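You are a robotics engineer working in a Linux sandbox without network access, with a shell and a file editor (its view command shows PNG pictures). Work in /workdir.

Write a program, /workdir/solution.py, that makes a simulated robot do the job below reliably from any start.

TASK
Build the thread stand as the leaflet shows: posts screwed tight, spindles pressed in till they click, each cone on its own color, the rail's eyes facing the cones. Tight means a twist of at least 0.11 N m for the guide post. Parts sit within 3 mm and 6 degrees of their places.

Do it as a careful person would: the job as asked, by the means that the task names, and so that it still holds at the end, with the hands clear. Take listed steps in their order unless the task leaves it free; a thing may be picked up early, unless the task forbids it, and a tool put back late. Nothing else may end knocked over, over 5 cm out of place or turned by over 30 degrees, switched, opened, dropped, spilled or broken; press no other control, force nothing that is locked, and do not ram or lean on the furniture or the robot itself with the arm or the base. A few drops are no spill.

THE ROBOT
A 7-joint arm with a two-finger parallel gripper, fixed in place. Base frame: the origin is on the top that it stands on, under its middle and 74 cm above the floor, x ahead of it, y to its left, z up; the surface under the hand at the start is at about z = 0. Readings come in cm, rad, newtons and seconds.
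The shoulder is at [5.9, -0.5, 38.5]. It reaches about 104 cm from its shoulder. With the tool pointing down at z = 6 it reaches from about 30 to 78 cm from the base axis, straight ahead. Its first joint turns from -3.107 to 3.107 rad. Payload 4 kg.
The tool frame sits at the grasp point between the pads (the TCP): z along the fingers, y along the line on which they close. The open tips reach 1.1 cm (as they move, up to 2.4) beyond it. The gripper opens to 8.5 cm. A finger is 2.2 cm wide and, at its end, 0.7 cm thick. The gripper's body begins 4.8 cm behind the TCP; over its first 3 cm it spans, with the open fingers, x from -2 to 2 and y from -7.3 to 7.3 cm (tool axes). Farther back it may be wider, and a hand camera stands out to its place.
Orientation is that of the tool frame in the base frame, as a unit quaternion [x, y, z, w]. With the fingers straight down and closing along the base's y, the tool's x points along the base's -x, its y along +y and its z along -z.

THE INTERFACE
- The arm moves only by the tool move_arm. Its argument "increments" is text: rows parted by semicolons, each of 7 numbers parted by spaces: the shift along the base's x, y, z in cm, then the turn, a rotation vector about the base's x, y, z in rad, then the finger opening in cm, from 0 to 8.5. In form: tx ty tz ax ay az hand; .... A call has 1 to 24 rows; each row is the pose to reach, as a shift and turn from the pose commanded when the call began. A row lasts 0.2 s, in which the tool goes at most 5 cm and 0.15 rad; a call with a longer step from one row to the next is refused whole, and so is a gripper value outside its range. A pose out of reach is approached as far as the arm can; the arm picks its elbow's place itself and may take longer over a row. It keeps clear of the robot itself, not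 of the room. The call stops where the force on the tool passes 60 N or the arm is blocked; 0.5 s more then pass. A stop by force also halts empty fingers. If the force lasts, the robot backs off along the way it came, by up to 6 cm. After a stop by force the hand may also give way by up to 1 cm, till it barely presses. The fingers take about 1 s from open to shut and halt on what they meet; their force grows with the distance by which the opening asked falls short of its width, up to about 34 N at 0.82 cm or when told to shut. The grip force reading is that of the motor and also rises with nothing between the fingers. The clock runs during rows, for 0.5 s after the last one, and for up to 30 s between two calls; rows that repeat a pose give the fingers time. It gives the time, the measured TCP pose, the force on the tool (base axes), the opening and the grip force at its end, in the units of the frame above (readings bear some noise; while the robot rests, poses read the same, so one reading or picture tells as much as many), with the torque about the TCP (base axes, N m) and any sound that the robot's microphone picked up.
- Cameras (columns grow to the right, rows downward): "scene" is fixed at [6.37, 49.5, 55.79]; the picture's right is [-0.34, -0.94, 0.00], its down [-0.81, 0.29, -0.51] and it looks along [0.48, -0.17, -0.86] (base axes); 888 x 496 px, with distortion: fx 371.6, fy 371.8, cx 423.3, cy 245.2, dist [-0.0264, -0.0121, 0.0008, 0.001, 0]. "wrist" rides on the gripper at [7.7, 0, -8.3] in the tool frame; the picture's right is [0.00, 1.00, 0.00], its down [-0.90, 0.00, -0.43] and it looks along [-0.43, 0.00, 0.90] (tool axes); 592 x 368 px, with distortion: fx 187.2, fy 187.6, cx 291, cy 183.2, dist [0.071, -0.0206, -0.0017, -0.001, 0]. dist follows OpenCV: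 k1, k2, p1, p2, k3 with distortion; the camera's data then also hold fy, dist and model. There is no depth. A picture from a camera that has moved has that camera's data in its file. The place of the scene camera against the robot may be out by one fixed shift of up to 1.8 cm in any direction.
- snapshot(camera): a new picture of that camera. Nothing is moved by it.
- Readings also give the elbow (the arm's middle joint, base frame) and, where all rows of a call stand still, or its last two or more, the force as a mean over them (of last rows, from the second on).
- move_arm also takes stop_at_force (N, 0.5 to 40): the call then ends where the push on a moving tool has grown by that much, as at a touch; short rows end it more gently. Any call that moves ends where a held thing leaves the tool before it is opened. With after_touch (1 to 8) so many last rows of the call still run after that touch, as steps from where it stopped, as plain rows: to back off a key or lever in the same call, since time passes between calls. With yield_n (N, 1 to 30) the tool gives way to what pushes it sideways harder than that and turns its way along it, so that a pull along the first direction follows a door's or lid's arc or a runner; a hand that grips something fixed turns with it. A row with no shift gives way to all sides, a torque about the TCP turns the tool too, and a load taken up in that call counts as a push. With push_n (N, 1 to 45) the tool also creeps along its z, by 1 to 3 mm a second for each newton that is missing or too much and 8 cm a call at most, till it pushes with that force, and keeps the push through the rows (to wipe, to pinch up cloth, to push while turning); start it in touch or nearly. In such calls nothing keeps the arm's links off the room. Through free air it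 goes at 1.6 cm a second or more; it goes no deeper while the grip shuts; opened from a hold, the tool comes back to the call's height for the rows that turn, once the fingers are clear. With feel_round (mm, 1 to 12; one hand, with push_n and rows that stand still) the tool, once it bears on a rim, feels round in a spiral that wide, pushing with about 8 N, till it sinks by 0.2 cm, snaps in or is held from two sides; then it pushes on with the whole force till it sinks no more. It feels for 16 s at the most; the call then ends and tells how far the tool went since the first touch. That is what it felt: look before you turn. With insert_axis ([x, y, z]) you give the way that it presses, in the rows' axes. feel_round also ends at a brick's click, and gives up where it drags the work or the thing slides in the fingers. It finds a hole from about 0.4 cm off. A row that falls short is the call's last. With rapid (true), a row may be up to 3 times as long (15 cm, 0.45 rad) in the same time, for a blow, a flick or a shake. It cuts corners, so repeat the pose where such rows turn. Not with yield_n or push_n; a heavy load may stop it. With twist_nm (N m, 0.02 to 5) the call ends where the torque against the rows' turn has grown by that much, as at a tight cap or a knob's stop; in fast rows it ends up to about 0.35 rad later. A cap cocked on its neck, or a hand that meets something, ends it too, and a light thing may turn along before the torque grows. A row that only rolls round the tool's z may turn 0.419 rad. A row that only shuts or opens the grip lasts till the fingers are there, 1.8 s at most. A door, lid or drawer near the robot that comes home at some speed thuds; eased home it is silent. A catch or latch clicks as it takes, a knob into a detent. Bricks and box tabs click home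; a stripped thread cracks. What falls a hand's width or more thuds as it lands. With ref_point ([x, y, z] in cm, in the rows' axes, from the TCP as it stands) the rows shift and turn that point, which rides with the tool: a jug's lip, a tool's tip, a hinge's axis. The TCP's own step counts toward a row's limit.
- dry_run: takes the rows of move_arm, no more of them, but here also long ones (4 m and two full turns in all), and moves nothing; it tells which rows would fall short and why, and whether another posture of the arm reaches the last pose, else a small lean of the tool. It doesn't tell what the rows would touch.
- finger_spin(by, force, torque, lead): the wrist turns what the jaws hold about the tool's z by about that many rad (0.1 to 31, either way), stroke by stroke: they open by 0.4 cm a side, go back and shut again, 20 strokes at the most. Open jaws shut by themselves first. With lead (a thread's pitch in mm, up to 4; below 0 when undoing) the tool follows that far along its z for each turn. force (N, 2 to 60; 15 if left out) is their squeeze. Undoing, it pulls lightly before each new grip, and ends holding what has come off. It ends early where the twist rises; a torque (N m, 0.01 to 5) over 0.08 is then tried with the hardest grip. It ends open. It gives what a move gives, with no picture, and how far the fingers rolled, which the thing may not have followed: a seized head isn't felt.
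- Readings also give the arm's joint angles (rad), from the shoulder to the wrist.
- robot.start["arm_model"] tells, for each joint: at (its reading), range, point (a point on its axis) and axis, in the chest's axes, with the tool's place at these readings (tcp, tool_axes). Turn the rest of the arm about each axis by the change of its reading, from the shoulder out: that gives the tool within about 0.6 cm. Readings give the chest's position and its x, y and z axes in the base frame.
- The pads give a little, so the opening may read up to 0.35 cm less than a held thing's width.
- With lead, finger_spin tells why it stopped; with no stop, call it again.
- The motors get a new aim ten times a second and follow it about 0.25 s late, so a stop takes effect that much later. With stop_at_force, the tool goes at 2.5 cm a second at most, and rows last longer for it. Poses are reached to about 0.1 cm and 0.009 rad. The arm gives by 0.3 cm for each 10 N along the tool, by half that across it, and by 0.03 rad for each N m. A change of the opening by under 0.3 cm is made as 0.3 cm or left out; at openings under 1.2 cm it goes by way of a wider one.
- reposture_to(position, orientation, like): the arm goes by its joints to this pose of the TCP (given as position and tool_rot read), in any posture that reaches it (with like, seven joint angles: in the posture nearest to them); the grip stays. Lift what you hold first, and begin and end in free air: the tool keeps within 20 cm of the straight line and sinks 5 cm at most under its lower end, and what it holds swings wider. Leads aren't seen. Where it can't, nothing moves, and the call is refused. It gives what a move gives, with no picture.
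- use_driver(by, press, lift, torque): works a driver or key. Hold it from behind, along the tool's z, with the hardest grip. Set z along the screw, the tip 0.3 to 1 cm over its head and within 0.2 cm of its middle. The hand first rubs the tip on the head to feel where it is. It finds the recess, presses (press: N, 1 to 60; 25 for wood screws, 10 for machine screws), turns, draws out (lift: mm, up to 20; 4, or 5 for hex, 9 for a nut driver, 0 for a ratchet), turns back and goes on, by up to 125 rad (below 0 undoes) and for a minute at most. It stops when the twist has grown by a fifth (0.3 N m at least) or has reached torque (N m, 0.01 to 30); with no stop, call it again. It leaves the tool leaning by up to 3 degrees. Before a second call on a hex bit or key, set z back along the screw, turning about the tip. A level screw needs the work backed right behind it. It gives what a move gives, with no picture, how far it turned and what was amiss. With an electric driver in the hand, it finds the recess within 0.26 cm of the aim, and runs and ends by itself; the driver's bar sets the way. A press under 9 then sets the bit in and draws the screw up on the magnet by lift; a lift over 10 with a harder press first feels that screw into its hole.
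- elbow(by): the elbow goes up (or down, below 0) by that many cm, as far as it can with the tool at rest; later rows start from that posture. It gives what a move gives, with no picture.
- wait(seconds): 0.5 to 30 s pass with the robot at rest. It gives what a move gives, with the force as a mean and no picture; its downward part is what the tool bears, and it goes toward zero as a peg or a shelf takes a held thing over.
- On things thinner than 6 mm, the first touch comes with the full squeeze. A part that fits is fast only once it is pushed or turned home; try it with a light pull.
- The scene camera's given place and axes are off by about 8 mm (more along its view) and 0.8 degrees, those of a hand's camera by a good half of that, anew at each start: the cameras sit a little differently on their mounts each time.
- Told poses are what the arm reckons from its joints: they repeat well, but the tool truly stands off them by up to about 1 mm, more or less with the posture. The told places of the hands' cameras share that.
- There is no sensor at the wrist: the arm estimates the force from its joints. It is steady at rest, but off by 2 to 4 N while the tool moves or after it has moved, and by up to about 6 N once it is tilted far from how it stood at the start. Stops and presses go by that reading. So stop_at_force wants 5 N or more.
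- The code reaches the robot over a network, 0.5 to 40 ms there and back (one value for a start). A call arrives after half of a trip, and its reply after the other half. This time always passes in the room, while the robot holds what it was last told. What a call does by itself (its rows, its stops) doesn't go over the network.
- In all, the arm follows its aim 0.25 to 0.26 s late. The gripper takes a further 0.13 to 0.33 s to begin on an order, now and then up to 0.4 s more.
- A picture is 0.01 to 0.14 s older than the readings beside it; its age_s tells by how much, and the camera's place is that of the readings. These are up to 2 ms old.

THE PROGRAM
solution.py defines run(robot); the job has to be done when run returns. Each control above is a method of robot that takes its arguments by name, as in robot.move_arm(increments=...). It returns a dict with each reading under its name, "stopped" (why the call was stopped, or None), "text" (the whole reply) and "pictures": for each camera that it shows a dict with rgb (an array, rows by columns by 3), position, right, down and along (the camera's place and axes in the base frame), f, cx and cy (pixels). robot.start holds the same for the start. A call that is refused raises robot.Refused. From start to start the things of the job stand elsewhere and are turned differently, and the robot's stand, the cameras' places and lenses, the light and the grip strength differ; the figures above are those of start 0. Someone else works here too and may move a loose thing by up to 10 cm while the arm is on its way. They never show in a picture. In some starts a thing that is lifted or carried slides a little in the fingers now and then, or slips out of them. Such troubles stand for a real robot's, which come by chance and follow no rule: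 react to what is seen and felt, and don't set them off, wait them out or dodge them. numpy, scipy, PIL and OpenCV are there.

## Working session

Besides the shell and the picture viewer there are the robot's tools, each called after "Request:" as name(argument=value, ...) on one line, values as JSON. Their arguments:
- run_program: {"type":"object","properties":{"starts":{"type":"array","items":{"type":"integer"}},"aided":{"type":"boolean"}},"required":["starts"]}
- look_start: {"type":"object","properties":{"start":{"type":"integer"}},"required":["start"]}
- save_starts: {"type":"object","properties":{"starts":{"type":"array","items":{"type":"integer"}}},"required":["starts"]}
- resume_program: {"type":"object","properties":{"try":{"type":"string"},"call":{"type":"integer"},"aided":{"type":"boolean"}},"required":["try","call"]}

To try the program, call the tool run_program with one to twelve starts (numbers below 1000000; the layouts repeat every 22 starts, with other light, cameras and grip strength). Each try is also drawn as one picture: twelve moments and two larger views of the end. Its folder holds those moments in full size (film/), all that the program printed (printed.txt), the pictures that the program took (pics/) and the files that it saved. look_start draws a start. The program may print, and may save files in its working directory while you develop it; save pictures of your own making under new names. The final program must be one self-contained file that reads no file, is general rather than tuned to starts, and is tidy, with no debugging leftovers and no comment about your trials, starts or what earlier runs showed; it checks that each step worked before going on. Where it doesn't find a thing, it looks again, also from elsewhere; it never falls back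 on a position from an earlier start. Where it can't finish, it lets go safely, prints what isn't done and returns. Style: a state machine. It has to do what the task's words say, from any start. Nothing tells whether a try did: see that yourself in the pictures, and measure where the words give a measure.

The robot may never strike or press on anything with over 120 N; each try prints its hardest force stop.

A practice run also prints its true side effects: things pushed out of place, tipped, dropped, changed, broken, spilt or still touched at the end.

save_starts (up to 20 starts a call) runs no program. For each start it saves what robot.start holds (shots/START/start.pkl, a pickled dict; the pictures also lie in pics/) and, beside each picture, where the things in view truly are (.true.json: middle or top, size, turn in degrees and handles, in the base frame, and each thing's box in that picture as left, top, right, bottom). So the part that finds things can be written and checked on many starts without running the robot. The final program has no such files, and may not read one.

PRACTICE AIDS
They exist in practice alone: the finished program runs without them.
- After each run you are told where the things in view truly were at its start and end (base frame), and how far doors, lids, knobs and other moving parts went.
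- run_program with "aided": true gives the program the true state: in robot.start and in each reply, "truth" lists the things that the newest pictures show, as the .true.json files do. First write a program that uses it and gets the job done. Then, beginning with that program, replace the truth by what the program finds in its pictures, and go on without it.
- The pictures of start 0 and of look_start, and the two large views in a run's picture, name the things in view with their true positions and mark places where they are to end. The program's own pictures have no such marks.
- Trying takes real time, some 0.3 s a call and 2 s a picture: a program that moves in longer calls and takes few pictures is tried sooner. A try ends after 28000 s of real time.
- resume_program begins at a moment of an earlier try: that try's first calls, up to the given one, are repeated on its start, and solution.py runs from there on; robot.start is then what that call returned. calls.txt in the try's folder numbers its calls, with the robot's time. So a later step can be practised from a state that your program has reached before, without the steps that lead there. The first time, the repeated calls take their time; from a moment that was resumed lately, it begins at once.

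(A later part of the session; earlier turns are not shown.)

```bash
cd /workdir; cat src/70_job*
```

```text
# ---------------------------------------------------------------- the job

MOST_STEPS, MOST_TRIES, MOST_TOUCHES = 500, 14, 7  # in all; fresh starts for a seat; goes at a seat with one grip
HOVER = 1.8  # of a carried part over its first touch
TIGHT, POST_TORQUE = 0.11, 0.25  # N m
HARDEST_PRESS = 48


def dither(count):
    """Level shifts that wind outward from none, for a part that misses its seat."""
    return 0.05 * np.sqrt(count) * heading(2.4 * count)


class Job:
    """A state machine: each state is a method that returns the next one, or None at the end."""

    def __init__(self, robot):
        self.robot, self.scene = robot, Scene()
        self.arm = Arm(robot, self.scene)
        self.planner = Planner(self.arm)
        self.seats = seats_of(self.scene)
        self.seat = self.part = self.plan = self.inspected = None
        self.views = []
        self.touches = self.surveys = self.final_checks = 0

    def run(self):
        state, steps = self.find_base, 0
        while state:
            steps += 1
            try:
                state = state() if steps < MOST_STEPS else self.finish()
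            except (Setback, self.robot.Refused) as trouble:
                print(f"{state.__name__}: {trouble}")
                state = self.recover if steps < MOST_STEPS + 3 else None
        missing = [seat.name for seat in self.seats if seat.part is None]
        print("Not done: " + "; ".join(missing) if missing else "The thread stand is built.")

    # -- getting to know the table

    def find_base(self):
        scene, arm = self.scene, self.arm
        self.surveys += 1
        if self.surveys > 4:
            return self.finish
        fixed = View(self.robot.snapshot(camera="scene")["pictures"]["scene"], np.zeros(6))
        aim = fixed.pose.p - fixed.pose.axis * fixed.pose.p[2] / fixed.pose.axis[2]
        scene.base, alike = search_base([fixed], aim, 40)
        here, there = bearing(arm.tool.p - arm.shoulder), bearing(aim - arm.shoulder)
        targets = [at_height(arm.shoulder, 0) + 58 * heading(a) for a in (there, here, 2 * there - here)]
        for target in ([scene.base.p] if alike > 0.75 else []) + targets:
            self.views = arm.look_at(target, 40, 0, 15 * DEG)
            scene.base, alike = search_base(self.views, target, 35) if self.views else (None, 0)
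            if alike > 0.75:
                return self.survey
        raise Setback("the base is not to be seen")

    def survey(self):
        """Sees the whole mat from high up, and learns how the wrist camera sits."""
        scene, arm = self.scene, self.arm
        middle = scene.base([*BOARD_MIDDLE, 0])
        sideways = heading(bearing(middle - arm.shoulder) + np.pi / 2)
        for offset, roll, pitch in ((-24, 0, 15), (-8, 90, 0), (8, -90, 0), (24, 0, 15), (34, 0, 25)):
            self.views += arm.look_at(middle + offset * sideways, 37, roll * DEG, pitch * DEG)
        scene.learn_colour(self.views)
        for view in self.views:
            scene.classify(view)
        scene.mount, scene.base, miss = calibrate(self.views, scene.base)
        scene.mat, alike = search_mat(self.views, middle)
        if miss > 0.5 or alike < 0.4:
            raise Setback("the pictures of the base and the mat do not agree")
        scene.bank = search_bank(self.views, scene.mat)
        self.find_parts()
        scene.holders = []
        scene.add_holder(scene.posts)
        scene.add_holder(scene.spindles)
        scene.surveyed = True
        return self.calibrate_closely

    def calibrate_closely(self):
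        scene = self.scene
        close = [view for roll, pitch in ((-90, 0), (0, 12), (90, 0), (90, -24))
                 for view in self.arm.look_at(scene.base.p, 20, roll * DEG, pitch * DEG)]
        mount, base, miss = calibrate(self.views + close, scene.base)
        if miss > 0.35:
            scene.surveyed = False
            raise Setback("the base has moved while it was measured")
        scene.mount, scene.base = mount, base
        for part in scene.others():
            scene.measure(part, self.views)
        return self.choose if all(part.pose for part in scene.parts) else self.search_table

    def find_parts(self):
        """Checks every loose part against the last views, then looks for those not seen; tells whether all are."""
        scene = self.scene
        for part in scene.others():
            if not part.done and any(scene.is_missing(part, view) for view in self.views):
                part.pose = None
        for part in scene.parts:
            if part.pose is None:
                scene.search(part, self.views)
        return all(part.pose for part in scene.parts)

    def search_table(self):
        """Looks the mat over from new places until every part is found again."""
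        scene, arm = self.scene, self.arm
        for stations in (((0, 0, 0), (26, 0, 0), (-26, 0, 0)),
                         ((-38, 0, 45), (-10, -8, -90), (14, -8, 90), (42, 0, -45)),
                         ((24, 10, 90), (0, 12, -90), (-24, 10, 90))):
            self.views = [view for x, y, roll in stations
                          for view in arm.look_at(scene.mat([x, y, 0]), 37, roll * DEG, 12 * DEG * (roll == 0))]
            scene.track_base(self.views)
            if self.views and self.find_parts():
                break
        return self.choose

    def look_round(self, target, distance, count):
        """Adds views of a point from other sides till there are so many, and measures the base in them."""
        for _ in range(count - len(self.views)):
            self.views += self.arm.look_at(target, distance, unlike=self.views)
        if not self.views:
            raise Setback("there is no place to look from")
        self.scene.track_base(self.views)

    # -- picking a part up

    def choose(self):
        """Takes the next open seat and the part that is easiest to bring there."""
        base = self.scene.base
        self.seat = seat = next((seat for seat in self.seats if seat.part is None), None)
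        if seat is None:
            return self.check_all
        seat.tries += 1
        parts = [part for part in seat.parts if part.pose and not part.done]
        if not parts:
            seat.tries += 3
            return self.search_table if seat.tries <= MOST_TRIES else self.finish
        self.part = part = min(parts, key=lambda part: (not seat.holds(part, base), not part.upright,
                                                        np.linalg.norm(part.middle - base([*seat.place, 0]))))
        if part.home and seat.holds(part, base):
            return self.accept
        if seat.tries > MOST_TRIES:
            return self.finish
        self.arm.right_elbow()
        return self.make_plan if part.upright or part is self.inspected else self.inspect

    def inspect(self):
        """Measures the part closely from two sides."""
        scene, part, self.views = self.scene, self.part, []
        self.look_round(part.middle, 24, 2)
        if scene.measure(part, self.views, rough=True) < CERTAIN and not scene.search(part, self.views, part.middle, 30):
            return self.search_table
        self.inspected = part
        return self.choose if self.find_parts() or self.seat.tries > 3 else self.search_table

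    def make_plan(self):
        part, seat, planner = self.part, self.seat, self.planner
        self.inspected = None
        if seat.shape in (POST, SPINDLE) and seat.holds(part, self.scene.base):
            self.plan = planner.in_place(part)
        else:
            self.plan = (planner.to_seat(part, seat) or planner.to_free_spot(part, seat) or [None, None])[1]
        if self.plan is None:
            raise Setback(f"there is no way to grip the {part.name}")
        return self.approach

    def approach(self):
        """Goes over the part, and measures it once more from there."""
        scene, arm, part, plan = self.scene, self.arm, self.part, self.plan
        hold = part.pose.inverse() @ plan.pick
        gates = [plan.pick.shifted(-back * plan.pick.axis) for back in np.arange(5, 12)]
        tips = np.array([part.distance(gate([0, 0, 2.4])) for gate in gates])
        gate = gates[np.argmax(np.minimum(tips, 2.5))]
        arm.travel(arm.line([arm.coordinates(gate)] * 2, 1)[0], plan.opening)
        view, before, middle = arm.look(), part.pose, part.middle
        scene.track_base([view])
        if scene.measure(part, [view]) < FOUND or np.linalg.norm(part.middle - middle) > 0.7:
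            print(f"the {part.name} is not where it was")
            return self.inspect
        if self.seat.tries < 4 and any(scene.is_missing(other, view) for other in scene.others(part) if not other.done):
            print("another part is not where it was")
            return self.search_table
        if part.upright:
            part.pose = Pose(part.pose.p, swing(before.axis, part.pose.axis) @ before.R)
            plan.pick = plan.pick.shifted(part.pose(hold.p) - plan.pick.p)
            grip = plan.pick.inverse() @ part.pose
            plan.grip = Pose(grip.p * [1, 0, 1], swing(grip.axis, grip.axis * [1, 0, 1]) @ grip.R)
        else:
            plan.pick = part.pose @ hold
        return self.grip

    def grip(self):
        arm, part, plan = self.arm, self.part, self.plan
        back = (plan.pick.p - arm.tool.p) @ plan.pick.axis
        arm.go_straight(plan.pick.shifted(-min(back, 5) * plan.pick.axis))
        if arm.go_straight(plan.pick, step=0.5, stop_at_force=12):
            raise Setback(f"the hand met something on its way to the {part.name}")
        arm.set_fingers(0)
        if abs(arm.width - plan.width) > 0.45:
            raise Setback(f"the fingers closed on {arm.width:.1f} cm, not on the {part.name}")
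        arm.held, arm.held_width, arm.grip = part, arm.width, plan.grip
        part.pose, part.home, self.touches = arm.tool @ arm.grip, False, 0
        return self.carry if plan.goal else self.sink

    # -- bringing it to its seat

    def carry(self):
        """Lifts the part and brings it over its goal."""
        arm, seat = self.arm, self.seat
        if arm.gaps([arm.tool])[0] < 1.2:
            arm.back_out(UP)
        if self.plan.seated:
            self.plan = self.planner.onward(self.part, seat)
        rise = HOVER + (seat.entry - seat.home if self.plan.seated else 0)
        arm.travel((self.plan.goal @ arm.grip.inverse()).shifted(rise * UP))
        return self.align if self.plan.seated else self.put_down

    def measure_in_hand(self):
        """Measures how the part lies in the fingers, and gives the picture."""
        arm = self.arm
        view = arm.look()
        if self.scene.measure_held(arm.held, arm.tool, view) < 0.25:
            print(f"the {arm.held.name} is hard to make out in the fingers")
            arm.held.pose = arm.tool @ arm.grip
        arm.grip = arm.tool.inverse() @ arm.held.pose
        return view

    def put_down(self):
        """Sets the part on the mat, to grip it afresh."""
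        arm, part, goal = self.arm, self.part, self.plan.goal
        self.measure_in_hand()
        arm.bring(arm.grip.p, part.pose.p, swing(part.pose.axis, goal.axis))
        arm.lower(max(part.pose.p[2] - goal.p[2], 0), 7)
        self.withdraw()
        return self.inspect

    def withdraw(self):
        self.arm.let_go()
        self.arm.back_out(-self.arm.tool.axis)

    def height(self):
        """Of the held part's lower end over the base's top."""
        return self.part.pose.p[2] - self.scene.base.p[2]

    def align(self):
        """Measures part and base in one picture, and brings the part upright to just over its seat."""
        scene, arm, part, seat = self.scene, self.arm, self.part, self.seat
        self.touches += 1
        if self.touches > MOST_TOUCHES:
            raise Setback(f"the {part.name} does not go into its seat")
        scene.track_base([self.measure_in_hand()])
        if seat.shape is RAIL:
            foot, axis = UP * RAIL.length / 2, part.pose.R[:, 1] * np.sign(part.pose.R[2, 1])
            goal = scene.base([*seat.place, seat.entry + RAIL.half[1] + HOVER])
        else:
            foot, axis = np.zeros(3), part.pose.axis
            goal = scene.base([*seat.place, seat.entry + 0.5]) + dither(self.touches - 1)
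        lean = angle_between(axis, UP)
        if lean > 5 * DEG or np.linalg.norm((part.pose(foot) - goal)[:2]) > 1.5:
            print(f"the {part.name} has slid in the fingers, or the base has moved")
            return self.carry
        if lean > 1 * DEG:
            arm.bring(arm.grip(foot), part.pose(foot), swing(axis, UP))
        if seat.shape is RAIL:
            return self.mount_rail
        arm.bring(arm.grip(foot), goal)
        return self.sink

    def sink(self):
        """Pushes a round part gently down into its seat, feeling for the way if it bears on a rim."""
        arm, part, seat = self.arm, self.part, self.seat
        arm.lower(max(self.height() - seat.home, 0), 9)
        if self.height() > seat.sunk and seat.shape in (POST, SPINDLE, CUSHION):
            arm.follow([arm.aim] * 2, push_n=12, feel_round=3, insert_axis=[0, 0, -1])
        if self.height() > seat.sunk:
            self.measure_in_hand()
        if self.height() > seat.sunk:
            arm.go_straight(Pose(arm.tool.p + (seat.entry + HOVER - self.height()) * UP, arm.aim.R), step=0.6)
            return self.align
        if not arm.stopped:
            arm.go_straight(arm.tool)
        if seat.shape not in (POST, SPINDLE):
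            part.home = True
        if part.home or tilt_of(arm.tool) > 6 * DEG or np.linalg.norm(arm.grip.inverse().p[:2]) > 0.4:
            return self.release
        return self.screw if seat.shape is POST else self.press

    def screw(self):
        arm, part = self.arm, self.part
        arm.held = None
        for _ in range(4):
            arm.note(self.robot.finger_spin(by=31, lead=1.0, torque=POST_TORQUE))
            arm.opening = arm.width
            if arm.stopped:
                break
        slipping = re.search(r"at about ([0-9.]+) N m", arm.stopped)
        part.home = "torque asked" in arm.stopped or bool(slipping and float(slipping.group(1)) > 1.4 * TIGHT)
        if not part.home:
            raise Setback(f"the post has not come tight: {arm.stopped}")
        return self.release

    def press(self):
        """Presses harder and harder till the click, giving way to the side; with no click, tries a light pull."""
        arm, part = self.arm, self.part
        start, slack = arm.aim, arm.force
        for _ in range(14):
            push = arm.force - slack
            if part.home or push[2] > HARDEST_PRESS or arm.shift(0.015 * push * [1, 1, 0] - 0.35 * UP, step=0.2):
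                break
        bottom = Pose(arm.tool.p, start.R)
        if not part.home:
            arm.go_straight(bottom.shifted(0.6 * UP), step=0.4)
            part.home = arm.tool.p[2] - bottom.p[2] < 0.35
        arm.go_straight(bottom, step=0.6)
        return self.release

    def find_pins(self):
        """The tops of the two pins in the order of the rail's holes, from a look past the rail at the nearer post."""
        scene, arm, rail = self.scene, self.arm, self.part
        sides = [arm.aim.shifted(side * scene.base.R[:, 1]) for side in (-3.2, 3.2)]
        arm.go_straight(sides[np.argmax(np.minimum(arm.gaps(sides), 1.5) + [arm.reaches(side) for side in sides])])
        view = arm.look()
        scene.track_base([view])
        pins = scene.base(np.c_[STUDS, [POST.length] * 2])
        pins = pins if (pins[1] - pins[0]) @ rail.pose.axis > 0 else pins[::-1]
        post = min(scene.posts, key=lambda post: np.linalg.norm(post.middle - view.pose.p))
        if scene.measure(post, [view]) > FOUND:
            offset = min(post.pose(UP * POST.length) - pins, key=np.linalg.norm)
            pins = pins + offset * [1, 1, 0] * (np.linalg.norm(offset) < 0.5)
        return pins

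    def mount_rail(self):
        """Lowers the rail onto the pins; an end that bears on its pin is lifted a little and tried beside."""
        arm, rail, seat = self.arm, self.part, self.seat
        pins, middle = self.find_pins(), UP * RAIL.length / 2
        for count in range(13):
            holes = rail.pose(RAIL.hole_centres)
            heights = holes[:, 2] - RAIL.half[1] - self.scene.base.p[2]
            if heights.max() < seat.sunk:
                rail.home = True
                return self.release
            free = heights > seat.entry - 0.5
            lift = seat.entry + 0.35 - heights[free].min() if free.any() else 0.2
            aims = np.where(free[:, None], pins + dither(count), holes)
            for _ in range(3):
                turn = wrap(bearing(aims[1] - aims[0]) - bearing(rail.pose.axis))
                arm.bring(arm.grip(middle), at_height(aims.mean(0), holes[:, 2].mean() + lift), rot(turn * UP))
                if abs(wrap(bearing(aims[1] - aims[0]) - bearing(rail.pose.axis))) < 0.004:
                    break
            arm.lower(heights.mean() + lift - seat.home, 6 if free.any() else 12)
            self.measure_in_hand()
        arm.shift((seat.entry + HOVER - heights.min()) * UP, step=0.4)
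        self.touches += 1
        return self.align

    # -- making sure

    def release(self):
        if self.part.shape is POST:
            self.part.pose = Pose(self.scene.base([*self.seat.place, 0 if self.part.home else THREAD]))
        self.withdraw()
        self.views = [self.arm.look()]
        return self.verify

    def seen_seated(self):
        """Whether the last views show the part in its seat; None if they do not tell."""
        scene, part, felt = self.scene, self.part, self.part.pose
        for rough, least in ((False, FOUND), (True, CERTAIN)):
            if scene.measure(part, self.views, rough) > least:
                return self.seat.holds(part, scene.base)
            part.pose = felt
        return False if any(scene.is_missing(part, view) for view in self.views) else None

    def verify(self):
        """Sees whether the part has stayed where it was left, from up to three sides."""
        part, felt = self.part, self.part.pose
        for count in (1, 2, 3):
            part.pose = felt
            self.look_round(part.middle, 24, count)
            seated = self.seen_seated()
            if seated:
                return self.choose
        if seated is None:
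            print(f"the {part.name} is hard to make out in its seat")
            return self.choose
        print(f"the {part.name} is not in its seat")
        part.home = False
        return self.inspect

    def accept(self):
        self.seat.part, self.part.done = self.part, True
        return self.choose

    def check_all(self):
        """Looks the whole stand over, and opens again any seat that does not show its part."""
        self.final_checks, self.views = self.final_checks + 1, []
        if self.final_checks > 4:
            return self.finish
        self.look_round(self.scene.base([*BOARD_MIDDLE, 6]), 30, 2)
        for self.seat in self.seats:
            self.part, left = self.seat.part, self.seat.part.pose
            if self.part.shape is not SPINDLE and self.seen_seated() is False:
                self.seat.part, self.part.done, self.part.pose, self.views = None, False, left, []
                return self.verify
        return self.finish

    # -- when things go wrong

    def let_down(self):
        """Lowers what is held till it rests, lets go and gets the hand clear."""
        arm = self.arm
        if arm.held:
            arm.lower(max(arm.held.pose.p[2] - self.scene.ground(arm.held.pose.p), 0), 8)
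        self.withdraw()

    def recover(self):
        """Gets the hand empty and clear, and takes stock."""
        if self.arm.held and self.plan.seated:
            self.plan.seated = False
            self.plan = self.planner.onward(self.part)
            return self.carry
        self.let_down()
        if not self.scene.surveyed:
            return self.find_base
        if self.part and self.part.pose and not self.part.done and self.part is not self.inspected:
            self.inspected = self.part
            return self.inspect
        return self.choose

    def finish(self):
        """Leaves the hand empty and well clear of everything."""
        if self.arm.held or self.arm.gaps([self.arm.tool])[0] < 1.5:
            self.let_down()
        return None


def run(robot):
    Job(robot).run()
```

```bash
cd /workdir; cat dev/mock.py; cat dev/lib.py
```

```text
"""Kinematic mock: python3 dev/mock.py layout seed slip_prob [v]"""
import sys; sys.path.insert(0,'/workdir/dev')
exec(open("/workdir/dev/lib.py").read())
DS=[0,1,2,8,12,15,17,18,23,26,31,33]
import copy, traceback
CAM=Pose(CAMERA,np.column_stack([[0,1,0],unit(np.array([-.9,0,-.43])),unit(np.array([-.43,0,.9]))]))
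W=None
class View:
    def __init__(s,picture,mount,tool=None,opening=None):
        s.pose=tool@CAM if tool else Pose([6.4,49.5,55.8],np.column_stack([[-.34,-.94,0],[-.81,.29,-.51],[.48,-.17,-.86]])); s.tool=tool
        s.state=[(p,p.pose) for p in W.S.parts]
    def sees(s,pt):
        q=s.pose.local(pt); return q[2]>1 and abs(q[0]/q[2])<1.45 and abs(q[1]/q[2])<.9
def noisy(pose,sd=.05): return pose.shifted(W.rng.normal(0,sd,3))
def truths(part,views):
    for v in views[::-1]:
        for p,pose in v.state:
            if p.name==part.name and v.sees(pose(UP*p.shape.length/2)): yield pose
def as_seen(part,pose,like=None):
    if part.shape is RAIL:
        if like is not None and like.axis@pose.axis<0: pose=turned_over(pose)
        return noisy(pose)
    ref=like or along(pose.p,pose.axis)
    return noisy(Pose(pose.p,swing(ref.axis,pose.axis)@ref.R))
mid=lambda part,pose:pose(UP*part.shape.length/2)
def m_search(s,part,views,near=None,radius=np.inf):
    part.pose=None
    for pose in truths(part,views):
        if all(np.linalg.norm(o.middle-mid(part,pose))>1.5 for o in s.others(part) if o.name==part.name) and (near is None or np.linalg.norm((mid(part,pose)-near)[:2])<radius):
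            part.pose=as_seen(part,pose); return True
    return False
def m_measure(s,part,views,rough=False):
    for pose in truths(part,views):
        if np.linalg.norm(mid(part,pose)-part.middle)<(2 if rough else 1) and abs(pose.axis@part.pose.axis)>.95:
            part.pose=as_seen(part,pose,part.pose); return .8
    return .1
def m_held(s,part,tool,view):
    if W.held: part.pose=as_seen(part,W.held.pose,part.pose); return .7
    return .1
def m_missing(s,part,view):
    return view.sees(part.middle) and np.linalg.norm(part.middle-view.pose.p)<50 and not any(np.linalg.norm(mid(part,p)-part.middle)<3 for p in truths(part,[view]))
def m_track(s,views):
    if any(v.sees(W.S.base.p) for v in views): s.move_base(W.S.base.shifted(W.rng.normal(0,.02,3)*[1,1,0])); return True
    return False
Scene.search,Scene.measure,Scene.measure_held,Scene.is_missing,Scene.track_base=m_search,m_measure,m_held,m_missing,m_track
Scene.classify=lambda s,v:None; Scene.learn_colour=lambda s,v:None
search_base=lambda v,m,r:(W.S.base,.9); search_mat=lambda v,m:(W.S.mat,.9); search_bank=lambda v,m:W.S.bank
calibrate=lambda v,b:(np.zeros(6),W.S.base,.1)
def square(p,tool,y):
    if p.shape is not RAIL: return y
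    k=int(abs(p.pose.R[:,1]@tool.R[:,1])>.7); n=p.pose.R[:,k]*np.sign(p.pose.R[:,k]@tool.R[:,1]); R=swing(n,tool.R[:,1]); c=p.middle
    p.pose=Pose(c+R@(p.pose.p-c),R@p.pose.R); return tool.local(c)[1]+np.array([-1,1])*RAIL.half[k]
class World:
    mock=1
    class Refused(Exception): pass
    def __init__(s,lay,seed,slip):
        s.rng=np.random.default_rng(seed*100+lay); s.slip=slip; s.t=0; s.held=None; s.width=8.5; s.heard=None; s.F=0; s.mingap=(9,''); s.events=[]
        S=s.S=pickle.load(open(f'/workdir/dev/world{lay}.pkl','rb'))
        s.S=Scene(); s.S.base=Pose(*S['base']); s.S.mat=Pose(*S['mat']); s.S.bank=Bank(s.S.mat,*S['bank']); s.S.surveyed=True
        for p,q in zip(s.S.parts,S['parts']): p.pose=Pose(*q)
        s.S.add_holder(s.S.posts); s.S.add_holder(s.S.spindles)
        s.start=dict(S['start']); s.tool=s.aim=pose_of(s.start); s.q7=s.start['joint angles'][6]
        s.kin=Arm(s,s.S); s.seats=seats_of(s.S); s.fast=set()
    def reply(s,stopped=None,**k):
        r=dict(time_s=s.t,position=list(np.round(s.tool.p+s.rng.normal(0,.03,3),2)),tool_rot=list(Rotation.from_matrix(s.tool.R).as_quat()),contact_force=[0,0,round(s.F,1)],grip_width=round(s.width,2),stopped=stopped,heard=s.heard,text='',**k)
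        r['joint angles']=[0,0,0,0,0,0,s.q7]; s.heard=None; return r
    def snapshot(s,camera):
        return dict(pictures={camera:dict(rgb=np.zeros((2,2,3),np.uint8))},truth=[dict(name=_NM[p.name.split()[-1]],centre=p.middle+(p.pose.R[:,0]*1.05 if p.shape is RAIL else 0),tilt=round(angle_between(p.pose.axis,UP)/DEG)) for p in s.S.parts])
    def parse(s,inc,limit):
        rows=np.array([r.split() for r in inc.split(';')],float); assert 1<=len(rows)<=24,len(rows)
        poses=[Pose(s.aim.p+r[:3],rot(r[3:6])@s.aim.R) for r in rows]
        for a,b in zip([s.aim]+poses,poses):
            if limit and (np.linalg.norm(a.p-b.p)>5 or np.linalg.norm(rotvec(a.R@b.R.T))>.15): s.events.append('REFUSED'); raise s.Refused('step too long')
        return poses,rows[:,6]
    def dry_run(s,increments):
        poses,_=s.parse(increments,False); q=s.q7; bad=False
        for p in poses:
            q+=wrap(s.kin.roll(p)-q); bad|=abs(q)>3.05 or np.linalg.norm(s.kin.span(p))>73
        return dict(text='rows fall short' if bad else 'ok')
    def floor_gap(s,part,pose):
        """height of a part over its support, and the seat it is in"""
        S=s.S; loc=S.base.inverse()@pose; best=None
        for seat in s.seats:
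            if seat.shape is RAIL and part.shape is RAIL:
                h=np.array(sorted(loc(RAIL.hole_centres),key=lambda h:h[0])); off=np.linalg.norm(h[:,:2]-STUDS,axis=1).max(); z=h[:,2].min()-.65
                if off<1.2 and z>14: return z-(seat.home if off<.12 or z<15.7 else seat.entry),seat
            elif part.name==seat.parts[0].name and pose.axis[2]>.99:
                off=np.linalg.norm(loc.p[:2]-seat.place); tol={POST:.15,SPINDLE:.08,CUSHION:.12}.get(part.shape,.4)
                if off<.9: return loc.p[2]-((seat.home-.15*(part in s.fast and part.shape is SPINDLE)) if off<tol or loc.p[2]<seat.entry-.3 else seat.entry),seat
        if pose.axis[2]>.98:
            g=float(S.ground(pose.p)); return pose.p[2]-g+(1.4 if g==HOLDER_TOP and part.shape in(POST,SPINDLE) else 0),None
        b=part.shape.balls(); c=pose(b[:,:3]); return (c[:,2]-b[:,3]-S.ground(c)).min(),None
    def drop(s,part,msg):
        for _ in range(300):
            c=part.middle+s.rng.normal(0,4,3); lying=s.rng.random()<(.95 if part.shape in(POST,SPINDLE,RAIL) else .6) or part.shape is RAIL
            if lying:
                o,a=s.S.lying(part.shape,c[None],heading(s.rng.uniform(0,7))[None]); pose=along(o[0],a[0])
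                if part.shape is RAIL and s.rng.random()<.5: pose=pose@level([0,0,0],np.pi)
            else: pose=Pose(at_height(c,s.S.ground(c)))
            b=part.shape.balls()
            if s.S.clearance(pose(b[:,:3])+.12*UP,b[:,3],[part],10)>0: break
        part.pose=pose; s.events.append(f'{msg} {part.name} {"lying" if lying else "up"} z{part.middle[2]:.1f}'); _say('   WORLD',s.events[-1],part.middle)
    def fingers(s,want):
        if s.held and want>s.width+.2:
            p,s.held=s.held,None; gap,seat=s.floor_gap(p,p.pose)
            if gap>1.2 or (not seat and p.upright and p.shape in(POST,SPINDLE) and s.S.ground(p.pose.p)!=HOLDER_TOP): s.drop(p,'DROPPED')
            else: p.pose=p.pose.shifted(-gap*UP)
        if want<s.width and not s.held:
            for p in s.S.parts:
                pts=s.tool(grid([-1,0,1],np.arange(-4.2,4.2,.05),[-1,0,1,1.8])); inside=p.distance(pts)<=.001
                if inside.any():
                    y=s.tool.local(pts[inside])[:,1]
                    if want<np.ptp(y) and np.abs(y).max()<s.width/2+.1:
                        y=square(p,s.tool,y); p.pose=p.pose.shifted(-s.tool.R[:,1]*(y.max()+y.min())/2); s.held=p; s.grip=s.tool.inverse()@p.pose; s.width=np.ptp(y); s.z0=s.tool.p[2]; s.will=s.rng.random()<s.slip; s.when=s.rng.uniform(2,40); s.went=0
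        if not s.held: s.width=want
    def move_arm(s,increments,stop_at_force=None,push_n=None,feel_round=None,insert_axis=None):
        poses,hands=s.parse(increments,True); s.t+=.5; s.fingers(hands[0]); F0=s.F
        if feel_round and s.held:
            s.t+=10; gap,seat=s.floor_gap(s.held,s.held.pose); off=(s.S.base([*seat.place,0])-s.held.pose.p)*[1,1,0] if seat else UP
            if np.linalg.norm(off)<.35:
                s.tool=s.aim=s.tool.shifted(off); s.tool=s.aim=s.tool.shifted(-s.floor_gap(s.held,s.tool@s.grip)[0]*UP); s.held.pose=s.tool@s.grip
                return s.reply('it sank and bears again')
            return s.reply()
        for goal in poses:
            a=s.aim; n=int(np.linalg.norm(goal.p-a.p)/(.1 if stop_at_force else 1))+1; s.t+=.2
            for t in np.arange(1,n+1)/n:
                last=s.tool; s.aim=s.tool=Pose(a.p+t*(goal.p-a.p),rot(t*rotvec(goal.R@a.R.T))@a.R); s.F=0
                s.q7+=wrap(s.kin.roll(s.tool)-s.q7)
                if abs(s.q7)>3.1 or np.linalg.norm(s.kin.span(s.tool))>73.3: s.events.append(f'OUT OF REACH {_REC[0].n} {s.q7:.1f}')
                if s.held:
                    p=s.held; gap,seat=s.floor_gap(p,s.tool@s.grip)
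                    if p in s.fast: gap=(s.tool@s.grip).p[2]-p.pose.p[2]; s.tool=s.tool.shifted(-gap*UP); s.F=-18*gap
                    elif gap<0: s.tool=s.tool.shifted(-gap*UP); s.F=-18*gap
                    if seat and p.shape is SPINDLE and s.F>25 and p not in s.fast and (s.tool@s.grip).p[2]-s.S.base.p[2]<-1: s.fast.add(p); s.heard='snap'
                    p.pose=s.tool@s.grip; s.went+=np.linalg.norm(s.tool.p-last.p)
                    if s.will and s.went>s.when and gap>1.5:
                        s.held=None; s.width=0; s.drop(p,'slip'); s.aim=s.tool; return s.reply('the held thing left the tool')
                    if s.F>60 or stop_at_force and s.F-F0>stop_at_force: s.aim=s.tool; s.F=0; return s.reply('the force on the tool changed')
                if t==1:
                    b=hand_balls(s.width); c=s.tool(b[:,:3]); r=b[:,3]
                    for o in s.S.others(s.held):
                        g=(o.distance(c)-r).min()
                        if s.held and not(seat and (o.shape is SPINDLE or o.shape is POST and p.shape is RAIL)):
                            own=p.shape.balls(); g=min(g,(o.distance(p.pose(own[:,:3]))-own[:,3]).min())
                        if g<s.mingap[0] and s.width>.1: s.mingap=(round(float(g),2),o.name,_REC[0].n)
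                    g=min((c[:,2]-r-s.S.ground(c)).min(),(s.S.bank.distance(c)-r).min())
                    if g<s.mingap[0]: s.mingap=(round(float(g),2),'ground',_REC[0].n)
        return s.reply()
    def finger_spin(s,by,lead,torque):
        p=s.held; s.t+=120; s.held=None; s.width+=.8
        if p and s.floor_gap(p,p.pose)[1] and p.pose.p[2]-s.S.base.p[2]<.6:
            d=s.S.base.p[2]-p.pose.p[2]; p.pose=p.pose.shifted(d*UP); s.tool=s.aim=s.tool.shifted(d*UP); s.fast.add(p)
            return s.reply('the twist at the wrist rose to the torque asked for',**{'fingers rolled':25 if d<-.2 else .5})
        if p: s.drop(p,'SPUN OFF')
        return s.reply('the grip shut on nothing',**{'fingers rolled':1})
    def elbow(s,by): return s.reply()
_src=open('/workdir/dev/patch.py').read().replace('_LIMIT = 1300','_LIMIT = 4000'); exec(_src)
def one(lay,seed,slip,verbose=False):
    global W
    W=World(lay,seed,slip); _print(f'--- layout {lay} seed {seed}')
    try: run(W)
    except Exception: _print("".join(traceback.format_exc().splitlines(True)[-7:]))
    bad=[seat.name for seat in W.seats if not any(seat.holds(p,W.S.base) and (p in W.fast or p.shape not in(POST,SPINDLE)) for p in seat.parts)]
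    _print('RESULT',lay,seed,'OK' if not bad else f'FAIL {len(bad)} {bad[0]}','gap',W.mingap,[e for i,e in enumerate(W.events) if e not in W.events[i-1:i]])
    open(f'/tmp/mock_{lay}_{seed}.txt','w').write('\n'.join(_LINES))
if __name__=='__main__':
    for lay in (sorted(DS) if sys.argv[1]=='all' else map(int,sys.argv[1].split(','))): one(lay,int(sys.argv[2]),float(sys.argv[3]))
import sys,time,glob,pickle,json; sys.path.insert(0,'/workdir/dev')
for _f in sorted(glob.glob('/workdir/src/*.py')): exec(compile(open(_f).read(),_f,'exec'))
np.set_printoptions(suppress=True,precision=3,linewidth=200)
PAL=dict(mat=(120,130,150),wood=(230,190,130),carpet=(170,140,150),white=(255,255,255),pink=(255,0,200),yellow=(255,255,0),blue=(0,0,255),teal=(0,220,200),black=(0,0,0),brown=(110,50,0),red=(255,0,0))
def seg(v):
    im=sum(v.shares[k].astype(np.float32)[...,None]*PAL[k] for k in PAL)+np.maximum(1-sum(v.shares[k].astype(np.float32) for k in PAL),0)[...,None]*[0,255,0]
    im[v.hand>0]=im[v.hand>0]*.5+[0,60,0]; return im
def mont(f,ims,cols=3,sc=1):
    ims=[cv2.resize(np.clip(i,0,255).astype(np.uint8),None,fx=sc,fy=sc,interpolation=cv2.INTER_AREA if sc<1 else cv2.INTER_CUBIC) for i in ims]
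    h=max(i.shape[0] for i in ims); w=max(i.shape[1] for i in ims); ims=[np.pad(i,((0,h-i.shape[0]),(0,w-i.shape[1]),(0,0))) for i in ims]
    while len(ims)%cols: ims.append(ims[0]*0)
    cv2.imwrite(f,np.vstack([np.hstack(ims[i:i+cols]) for i in range(0,len(ims),cols)])[:,:,::-1])
def mkview(vv,mount=np.zeros(6)):
    l=vv['last']; return View(vv['pic'],mount,Pose(l['position'],Rotation.from_quat(l['tool_rot']).as_matrix()),l['grip_width'])
def truth_of(d):
    T={}
    for vv in d['views']+[d['start']]:
        for t in vv['truth']: T[t['name'],tuple(t['centre'])]=t
    return list(T.values())
def rgb(v): return v.light**(1/2.2)*255
def overlay(v,shape,pose,sc=4,pad=14,cover=None,floor=-9):
    pts=shape.edges(pose.local(v.pose.p))[0]; px,ok=v.project(pose(pts))
    if ok.sum()<3: return np.zeros((8,8,3))
    lo=np.maximum(px[ok].min(0)-pad,0).astype(int); hi=(px[ok].max(0)+pad).astype(int)
    im=cv2.resize(rgb(v)[lo[1]:hi[1],lo[0]:hi[0]],None,fx=sc,fy=sc,interpolation=cv2.INTER_CUBIC).clip(0,255).astype(np.uint8)
    for q in px[ok]: cv2.circle(im,tuple(((q-lo+.5)*sc).astype(int)),1,(0,255,0),-1)
    for q in v.find_edges(shape,pose,v.hand if cover is None else cover,2,floor)[1]: cv2.circle(im,tuple(((q-lo+.5)*sc).astype(int)),1,(255,0,0),-1)
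    return im
def load_scene(s):
    from d0 import DS
    cal=pickle.load(open('/workdir/dev/cal.pkl','rb')); d=DS[s]
    S=Scene(); S.mount=cal[s][0]; S.base=level(cal[s][1],cal[s][2]); vs=[mkview(v,S.mount) for v in d['views']]
    S.learn_colour(vs[:3]); [S.classify(v) for v in vs]
    S.mat,a=search_mat(vs[:4],S.base(np.r_[BOARD_MIDDLE,0])); S.bank=search_bank(vs,S.mat)
    return S,vs,truth_of(d)
def load_log(run):
    L=pickle.load(open(f'/workdir/runs/{run}/log.pkl','rb')); return L
def pose_of(r): return Pose(r['position'],Rotation.from_quat(r['tool_rot']).as_matrix())
def log_view(L,n,mount,cam='wrist'):
    p=dict(L[n][2]['pictures'][cam]); p['rgb']=cv2.imdecode(p['rgb'],1)
    k=n
    while not (isinstance(L[k][2],dict) and 'position' in L[k][2]): k-=1
    return View(p,mount,pose_of(L[k][2]),L[k][2]['grip_width']) if cam=='wrist' else View(p,np.zeros(6))
class Run:
    """pictures of a try, by call number"""
    def __init__(s,run):
        s.d=f'/workdir/runs/{run}'; s.calls={int(l.split()[0]):(float(l.split()[1]),l.split()[3]) for l in open(s.d+'/calls.txt') if l.split()[0].isdigit()}
        files=sorted(glob.glob(s.d+'/pics/*.png'),key=lambda f:int(f.split('/')[-1].split('_')[0]))[2:]
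        s.files=dict(zip([n for n,c in s.calls.items() if c[1]=='snapshot'],files))
        s.start=int(run.split('start')[1]); s.L=None
        import os
        if os.path.exists(s.d+'/log.pkl'): s.L=pickle.load(open(s.d+'/log.pkl','rb')); st=s.L[0][2]
        else: st=pickle.load(open(f'/workdir/shots/{s.start}/start.pkl','rb'))
        w=st['pictures']['wrist']; u,_,vt=np.linalg.svd(np.column_stack([w['right'],w['down'],w['along']]))
        s.cam=pose_of(st).inverse()@Pose(w['position'],u@vt); s.S=None
    def pic(s,n):
        p=json.load(open(s.files[n][:-4]+'.json')); p['rgb']=cv2.imread(s.files[n])[:,:,::-1]; return p
    def reply(s,n):
        while not (isinstance(s.L[n][2],dict) and 'position' in s.L[n][2]): n-=1
        return s.L[n][2]
    def view(s,n,opening=8.5):
        p=s.pic(n); u,_,vt=np.linalg.svd(np.column_stack([p['right'],p['down'],p['along']]))
        tool=Pose(p['position'],u@vt)@s.cam.inverse()
        if s.L: tool,opening=pose_of(s.reply(n)),s.reply(n)['grip_width']
        v=View(p,s.S.mount if s.S else np.zeros(6),tool,opening)
        if s.S and s.S.mat_colour is not None: s.S.classify(v)
        return v
    def near(s,t0,t1=None): return [n for n in s.files if t0<=s.calls[n][0]<=(t1 or t0+1)]
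    def scene(s):
        import os
        S=s.S=Scene(); ns=[n for n in s.files if 'wrist' in s.files[n]][:10]; vs=[s.view(n) for n in ns]; f=s.d+'/scene.pkl'
        if os.path.exists(f):
            d=pickle.load(open(f,'rb')); S.mount,S.mat_colour=d['mount'],d['mc']; S.base,S.mat=Pose(*d['base']),Pose(*d['mat']); S.bank=Bank(S.mat,*d['bank'])
            for p,q in zip(S.parts,d['parts']): p.pose=Pose(*q)
        else:
            S.base=search_base(vs[:1],vs[0].pose([0,0,40]),35)[0]; S.learn_colour(vs[:6]); [S.classify(v) for v in vs]
            S.mount,S.base,m=calibrate(vs,S.base); S.mat=search_mat(vs[:6],S.base([*BOARD_MIDDLE,0]))[0]; S.bank=search_bank(vs[:6],S.mat)
            for p in S.parts: S.search(p,vs[:6])
            pickle.dump(dict(mount=S.mount,mc=S.mat_colour,base=(S.base.p,S.base.R),mat=(S.mat.p,S.mat.R),bank=(S.bank.stations,S.bank.clear),parts=[(p.pose.p,p.pose.R) for p in S.parts]),open(f,'wb'))
        S.add_holder(S.posts); S.add_holder(S.spindles); S.surveyed=True
        return S
    def build(s,k):
        """puts the first k parts in their seats"""
        S=s.S
        for seat,p in list(zip(seats_of(S),[*S.posts,*S.spindles,*S.cones.values(),S.cushion,S.rail]))[:k]:
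            z={POST:0,SPINDLE:-1.25}.get(p.shape,seat.home); pt=S.base([*seat.place,z])
            p.pose=rail_at(pt,S.base.yaw-np.pi/2) if p.shape is RAIL else Pose(pt); p.home=p.done=True
    def sheet(s,ns,f='/workdir/v/a.png',cols=3,sc=.72):
        ims=[]
        for n in ns:
            im=s.pic(n)['rgb'].copy(); cv2.putText(im,f'#{n} t={s.calls[n][0]:.0f}',(5,22),0,.7,(255,255,0),2); ims.append(im)
        mont(f,ims,cols,sc)
```

```bash
cd /workdir; export OMP_NUM_THREADS=1; (time python3 dev/mock.py 0,1,2,8,12,15 0 0 > /tmp/m1.txt 2>&1) 2>&1 | grep real & (python3 dev/mock.py 17,18,23,26,31,33 0 0 > /tmp/m2.txt 2>&1); wait; cat /tmp/m1.txt /tmp/m2.txt | cut -c1-250
```

```text
real	0m41.503s
--- layout 0 seed 0
guide@182 guide@321 spind@348 spind@374 spind@400 pink@425 yello@446 blue@475 pincu@499 rail@527 [531] The thread stand is built.
real 6s cpu 6s calls 245 robot 531 {'snapshot': 0, 'dry_run': 0, 'move_arm': 1, 'finger_spin': 0}
RESULT 0 0 OK gap (0.18, 'ground', 224) []
--- layout 1 seed 0
guide@180 guide@319 spind@342 spind@367 spind@391 pink@457 yello@486 blue@511 pincu@531 rail@555 [559] The thread stand is built.
real 9s cpu 16s calls 279 robot 559 {'snapshot': 0, 'dry_run': 0, 'move_arm': 1, 'finger_spin': 0}
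RESULT 1 0 OK gap (0.18, 'ground', 162) []
--- layout 2 seed 0
guide@181 guide@320 spind@343 spind@368 spind@392 pink@414 yello@436 blue@461 [476] grip: the fingers closed on 5.0 cm, not on the pincushion
[493] grip: the fingers closed on 5.0 cm, not on the pincushion
[510] grip: the fingers closed on 4.8 cm, not on the pincushion
[527] grip: the fingers closed on 4.8 cm, not on the pincushion
pincu@582 rail@608 [612] The thread stand is built.
real 10s cpu 26s calls 343 robot 612 {'snapshot': 0, 'dry_run': 0, 'move_arm': 1, 'finger_spin': 0}
RESULT 2 0 OK gap (0.05, 'ground', 219) []
--- layout 8 seed 0
guide@179 guide@319 spind@342 spind@367 spind@391 pink@413 yello@437 blue@459 pincu@475 rail@500 [504] The thread stand is built.
real 5s cpu 31s calls 239 robot 504 {'snapshot': 0, 'dry_run': 0, 'move_arm': 1, 'finger_spin': 0}
RESULT 8 0 OK gap (0.37, 'ground', 218) []
--- layout 12 seed 0
guide@179 guide@318 spind@341 spind@365 spind@389 pink@412 yello@437 blue@457 pincu@478 rail@507 [510] The thread stand is built.
real 5s cpu 36s calls 242 robot 510 {'snapshot': 0, 'dry_run': 0, 'move_arm': 1, 'finger_spin': 0}
RESULT 12 0 OK gap (0.32, 'ground', 219) []
--- layout 15 seed 0
guide@180 guide@319 spind@341 spind@362 spind@388 pink@410 yello@435 blue@458 pincu@477 rail@527 [531] The thread stand is built.
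real 5s cpu 41s calls 265 robot 531 {'snapshot': 0, 'dry_run': 0, 'move_arm': 1, 'finger_spin': 0}
RESULT 15 0 OK gap (0.12, 'ground', 243) []
--- layout 17 seed 0
guide@180 guide@322 spind@345 spind@372 spind@396 pink@419 yello@446 blue@472 pincu@527 rail@552 [556] The thread stand is built.
real 9s cpu 9s calls 280 robot 556 {'snapshot': 0, 'dry_run': 0, 'move_arm': 1, 'finger_spin': 0}
RESULT 17 0 OK gap (0.12, 'ground', 216) []
--- layout 18 seed 0
guide@180 guide@320 spind@342 spind@367 spind@391 pink@415 yello@441 blue@466 pincu@483 rail@520 [524] The thread stand is built.
real 5s cpu 14s calls 245 robot 524 {'snapshot': 0, 'dry_run': 0, 'move_arm': 1, 'finger_spin': 0}
RESULT 18 0 OK gap (0.24, 'ground', 223) []
--- layout 23 seed 0
guide@180 guide@318 spind@341 spind@366 spind@391 pink@461 yello@489 blue@515 pincu@534 rail@557 [561] The thread stand is built.
real 9s cpu 23s calls 279 robot 561 {'snapshot': 0, 'dry_run': 0, 'move_arm': 1, 'finger_spin': 0}
RESULT 23 0 OK gap (0.21, 'ground', 258) []
--- layout 26 seed 0
guide@179 guide@318 spind@342 spind@366 spind@390 pink@413 yello@443 blue@463 pincu@484 rail@508 [513] The thread stand is built.
real 5s cpu 28s calls 242 robot 513 {'snapshot': 0, 'dry_run': 0, 'move_arm': 1, 'finger_spin': 0}
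RESULT 26 0 OK gap (0.26, 'ground', 221) []
--- layout 31 seed 0
guide@179 guide@319 spind@342 spind@366 spind@391 pink@415 yello@441 blue@462 pincu@479 rail@532 [536] The thread stand is built.
real 5s cpu 33s calls 266 robot 536 {'snapshot': 0, 'dry_run': 0, 'move_arm': 1, 'finger_spin': 0}
RESULT 31 0 OK gap (0.06, 'ground', 244) []
--- layout 33 seed 0
guide@180 guide@320 spind@343 spind@365 spind@388 pink@412 yello@437 blue@504 pincu@526 rail@549 [553] The thread stand is built.
real 9s cpu 43s calls 281 robot 553 {'snapshot': 0, 'dry_run': 0, 'move_arm': 1, 'finger_spin': 0}
RESULT 33 0 OK gap (0.2, 'ground', 260) []
```

```bash
cd /workdir; grep -n -A70 "choose.*t=461" /tmp/mock_2_0.txt | cut -c1-220 | head -110; ls runs; cat runs/017_start2/printed.txt | tail -20
```

```text
215:== choose #188 t=461 blue cone q=[0.  0.  0.  0.  2.2]
216-== accept #188 t=461 blue cone q=[0.  0.  0.  0.  2.2]
217:== choose #188 t=461 blue cone q=[0.  0.  0.  0.  2.2]
218-== inspect #188 t=461 pincushion q=[0.  0.  0.  0.  2.2]
219-   base False [52.33 35.55  3.82] 134.46 []
220-   measure #197 pincushion q=0.80 at [23.9  78.9   2.16] err [-0.01 -0.02 -0.01] tilt 90.2/90 yaw 139.6/None
221-== choose #197 t=467 pincushion q=[0.  0.  0.  0.  0.6]
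222-== make_plan #197 t=467 pincushion q=[0.  0.  0.  0.  0.6]
223-   plan roll 71 tilt 49 hold [0.86 1.49 3.83] -> seated False [19.05 57.98  1.3 ] roll 45 tilt 50
224-== approach #197 t=467 pincushion q=[0.  0.  0.  0.  0.6]
225-   base True [52.29 35.53  3.82] 134.46 []
226-   measure #200 pincushion q=0.80 at [23.98 78.9   2.2 ] err [ 0.07 -0.02  0.03] tilt 90.2/90 yaw 139.6/None
227-== grip #200 t=472 pincushion q=[0.  0.  0.  0.  1.2]
228-   #202 move_a {'stop_a': 12} [np.float64(22.42), np.float64(78.69), np.float64(3.67)] F [0, 0, 0] w 8.5   
229-!! grip: the fingers closed on 5.0 cm, not on the pincushion
230-== recover #203 t=476 pincushion q=[0.  0.  0.  0.  1.2]
231-== let_down #203 t=476 pincushion q=[0.  0.  0.  0.  1.2]
232-== inspect #205 t=478 pincushion q=[0.  0.  0.  0.  1.2]
233-   base False [52.29 35.53  3.82] 134.46 []
234-   measure #214 pincushion q=0.80 at [23.97 79.61  2.13] err [0.01 0.02 0.02] tilt 90.2/90 yaw 139.6/None
235-== choose #214 t=484 pincushion q=[0.  0.  0.  0.  0.6]
236-== make_plan #214 t=484 pincushion q=[0.  0.  0.  0.  0.6]
237-   plan roll 71 tilt 49 hold [0.88 1.52 3.85] -> seated False [19.05 57.98  1.3 ] roll 45 tilt 50
238-== approach #214 t=484 pincushion q=[0.  0.  0.  0.  0.6]
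239-   base True [52.34 35.61  3.82] 134.46 []
240-   measure #217 pincushion q=0.80 at [23.89 79.64  2.1 ] err [-0.06  0.04 -0.01] tilt 90.2/90 yaw 139.6/None
241-== grip #217 t=489 pincushion q=[0.  0.  0.  0.  1.2]
242-   #219 move_a {'stop_a': 12} [np.float64(22.26), np.float64(79.4), np.float64(3.62)] F [0, 0, 0] w 8.5   
243-!! grip: the fingers closed on 5.0 cm, not on the pincushion
244-== recover #220 t=493 pincushion q=[0.  0.  0.  0.  1.2]
245-== let_down #220 t=493 pincushion q=[0.  0.  0.  0.  1.2]
246-== inspect #222 t=495 pincushion q=[0.  0.  0.  0.  1.2]
247-   base False [52.34 35.61  3.82] 134.46 []
248-   measure #231 pincushion q=0.80 at [23.97 80.27  2.14] err [-0.03  0.01  0.03] tilt 90.2/90 yaw 139.6/None
249-== choose #231 t=501 pincushion q=[0.  0.  0.  0.  0.6]
250-== make_plan #231 t=501 pincushion q=[0.  0.  0.  0.  0.6]
251-   plan roll 71 tilt 49 hold [0.87 1.51 3.09] -> seated False [19.05 57.98  1.3 ] roll 45 tilt 50
252-== approach #231 t=501 pincushion q=[0.  0.  0.  0.  0.6]
253-   base True [52.34 35.57  3.82] 134.46 []
254-   measure #234 pincushion q=0.80 at [23.96 80.36  2.19] err [-0.04  0.09  0.08] tilt 90.2/90 yaw 139.6/None
255-== grip #234 t=506 pincushion q=[0.  0.  0.  0.  1.2]
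256-   #236 move_a {'stop_a': 12} [np.float64(22.92), np.float64(79.7), np.float64(3.66)] F [0, 0, 0] w 8.5   
257-!! grip: the fingers closed on 4.8 cm, not on the pincushion
258-== recover #237 t=510 pincushion q=[0.  0.  0.  0.  1.2]
259-== let_down #237 t=510 pincushion q=[0.  0.  0.  0.  1.2]
260-== inspect #239 t=512 pincushion q=[0.  0.  0.  0.  1.2]
261-   base False [52.34 35.57  3.82] 134.46 []
262-   measure #248 pincushion q=0.80 at [24.03 80.56  2.1 ] err [-0.   -0.07 -0.01] tilt 90.2/90 yaw 139.6/None
263-== choose #248 t=518 pincushion q=[0.  0.  0.  0.  0.6]
264-== make_plan #248 t=518 pincushion q=[0.  0.  0.  0.  0.6]
265-   plan roll 71 tilt 49 hold [0.89 1.55 3.11] -> seated False [19.05 57.98  1.3 ] roll 46 tilt 50
266-== approach #248 t=518 pincushion q=[0.  0.  0.  0.  0.6]
267-   base True [52.29 35.58  3.82] 134.46 []
268-   measure #251 pincushion q=0.80 at [23.92 80.63  2.07] err [-0.11  0.   -0.04] tilt 90.2/90 yaw 139.6/None
269-== grip #251 t=523 pincushion q=[0.  0.  0.  0.  1.2]
270-   #253 move_a {'stop_a': 12} [np.float64(22.85), np.float64(79.92), np.float64(3.67)] F [0, 0, 0] w 8.5   
271-!! grip: the fingers closed on 4.8 cm, not on the pincushion
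272-== recover #254 t=527 pincushion q=[0.  0.  0.  0.  1.2]
273-== let_down #254 t=527 pincushion q=[0.  0.  0.  0.  1.2]
274-== inspect #256 t=529 pincushion q=[0.  0.  0.  0.  1.2]
275-   base False [52.29 35.58  3.82] 134.46 []
276-   measure #265 pincushion q=0.80 at [24.02 80.85  2.08] err [-0.03 -0.01 -0.03] tilt 90.2/90 yaw 139.6/None
277-== choose #265 t=535 pincushion q=[0.  0.  0.  0.  0.6]
278-== make_plan #265 t=535 pincushion q=[0.  0.  0.  0.  0.6]
279-   plan roll 56 tilt 30 hold [0.8  1.39 1.6 ] -> seated False [20.83 56.95  3.49] roll 67 tilt 30
280-== approach #265 t=535 pincushion q=[0.  0.  0.  0.  0.6]
281-   base False [52.29 35.58  3.82] 134.46 []
282-   measure #269 pincushion q=0.80 at [23.94 80.91  2.03] err [-0.11  0.04 -0.08] tilt 90.2/90 yaw 139.6/None
283-== grip #269 t=539 pincushion q=[0. 0. 0. 0. 1.]
284-   #271 move_a {'stop_a': 12} [np.float64(23.82), np.float64(80.01), np.float64(3.41)] F [0, 0, 0] w 6.18   
285-== carry #272 t=543 pincushion q=[0. 0. 0. 0. 1.]
286-== put_down #275 t=547 pincushion q=[0.  0.  0.  0.  1.2]
287-   held #276 q=0.70 slid [-0.12  0.08 -0.01] [-0.  0. -0.] at [19.19 57.98  5.37] err [0.05 0.06 0.03] tilt 90.0/90 yaw 150.0/None
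002_start1
004_start5
005_start5
006_start5
007_start5
008_start5
009_start5
010_start5
011_start5
012_start5
013_start5
014_start0
014_start1
014_start12
014_start15
014_start17
014_start18
014_start2
014_start23
014_start26
014_start31
014_start33
014_start8
015_start8
016_start8
017_start1
017_start2
017_start5
017_start8
[620] the yellow cone is not where it was
[624] inspect: there is no place to look from
[626] inspect: there is no place to look from
[631] the yellow cone is not where it was
[634] inspect: there is no place to look from
[637] inspect: there is no place to look from
[643] the yellow cone is not where it was
[646] inspect: there is no place to look from
[649] inspect: there is no place to look from
[654] the yellow cone is not where it was
[657] inspect: there is no place to look from
[660] inspect: there is no place to look from
[665] the yellow cone is not where it was
[668] inspect: there is no place to look from
[671] inspect: there is no place to look from
[676] the yellow cone is not where it was
[679] inspect: there is no place to look from
[682] inspect: there is no place to look from
[684] Not done: the yellow cone on its spindle; the blue cone on its spindle; the pincushion in the brass ring; the rail on the posts' pins
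real 2948s cpu 72s calls 438 robot 684 {'snapshot': 97, 'dry_run': 111, 'move_arm': 1565, 'finger_spin': 1050}
```

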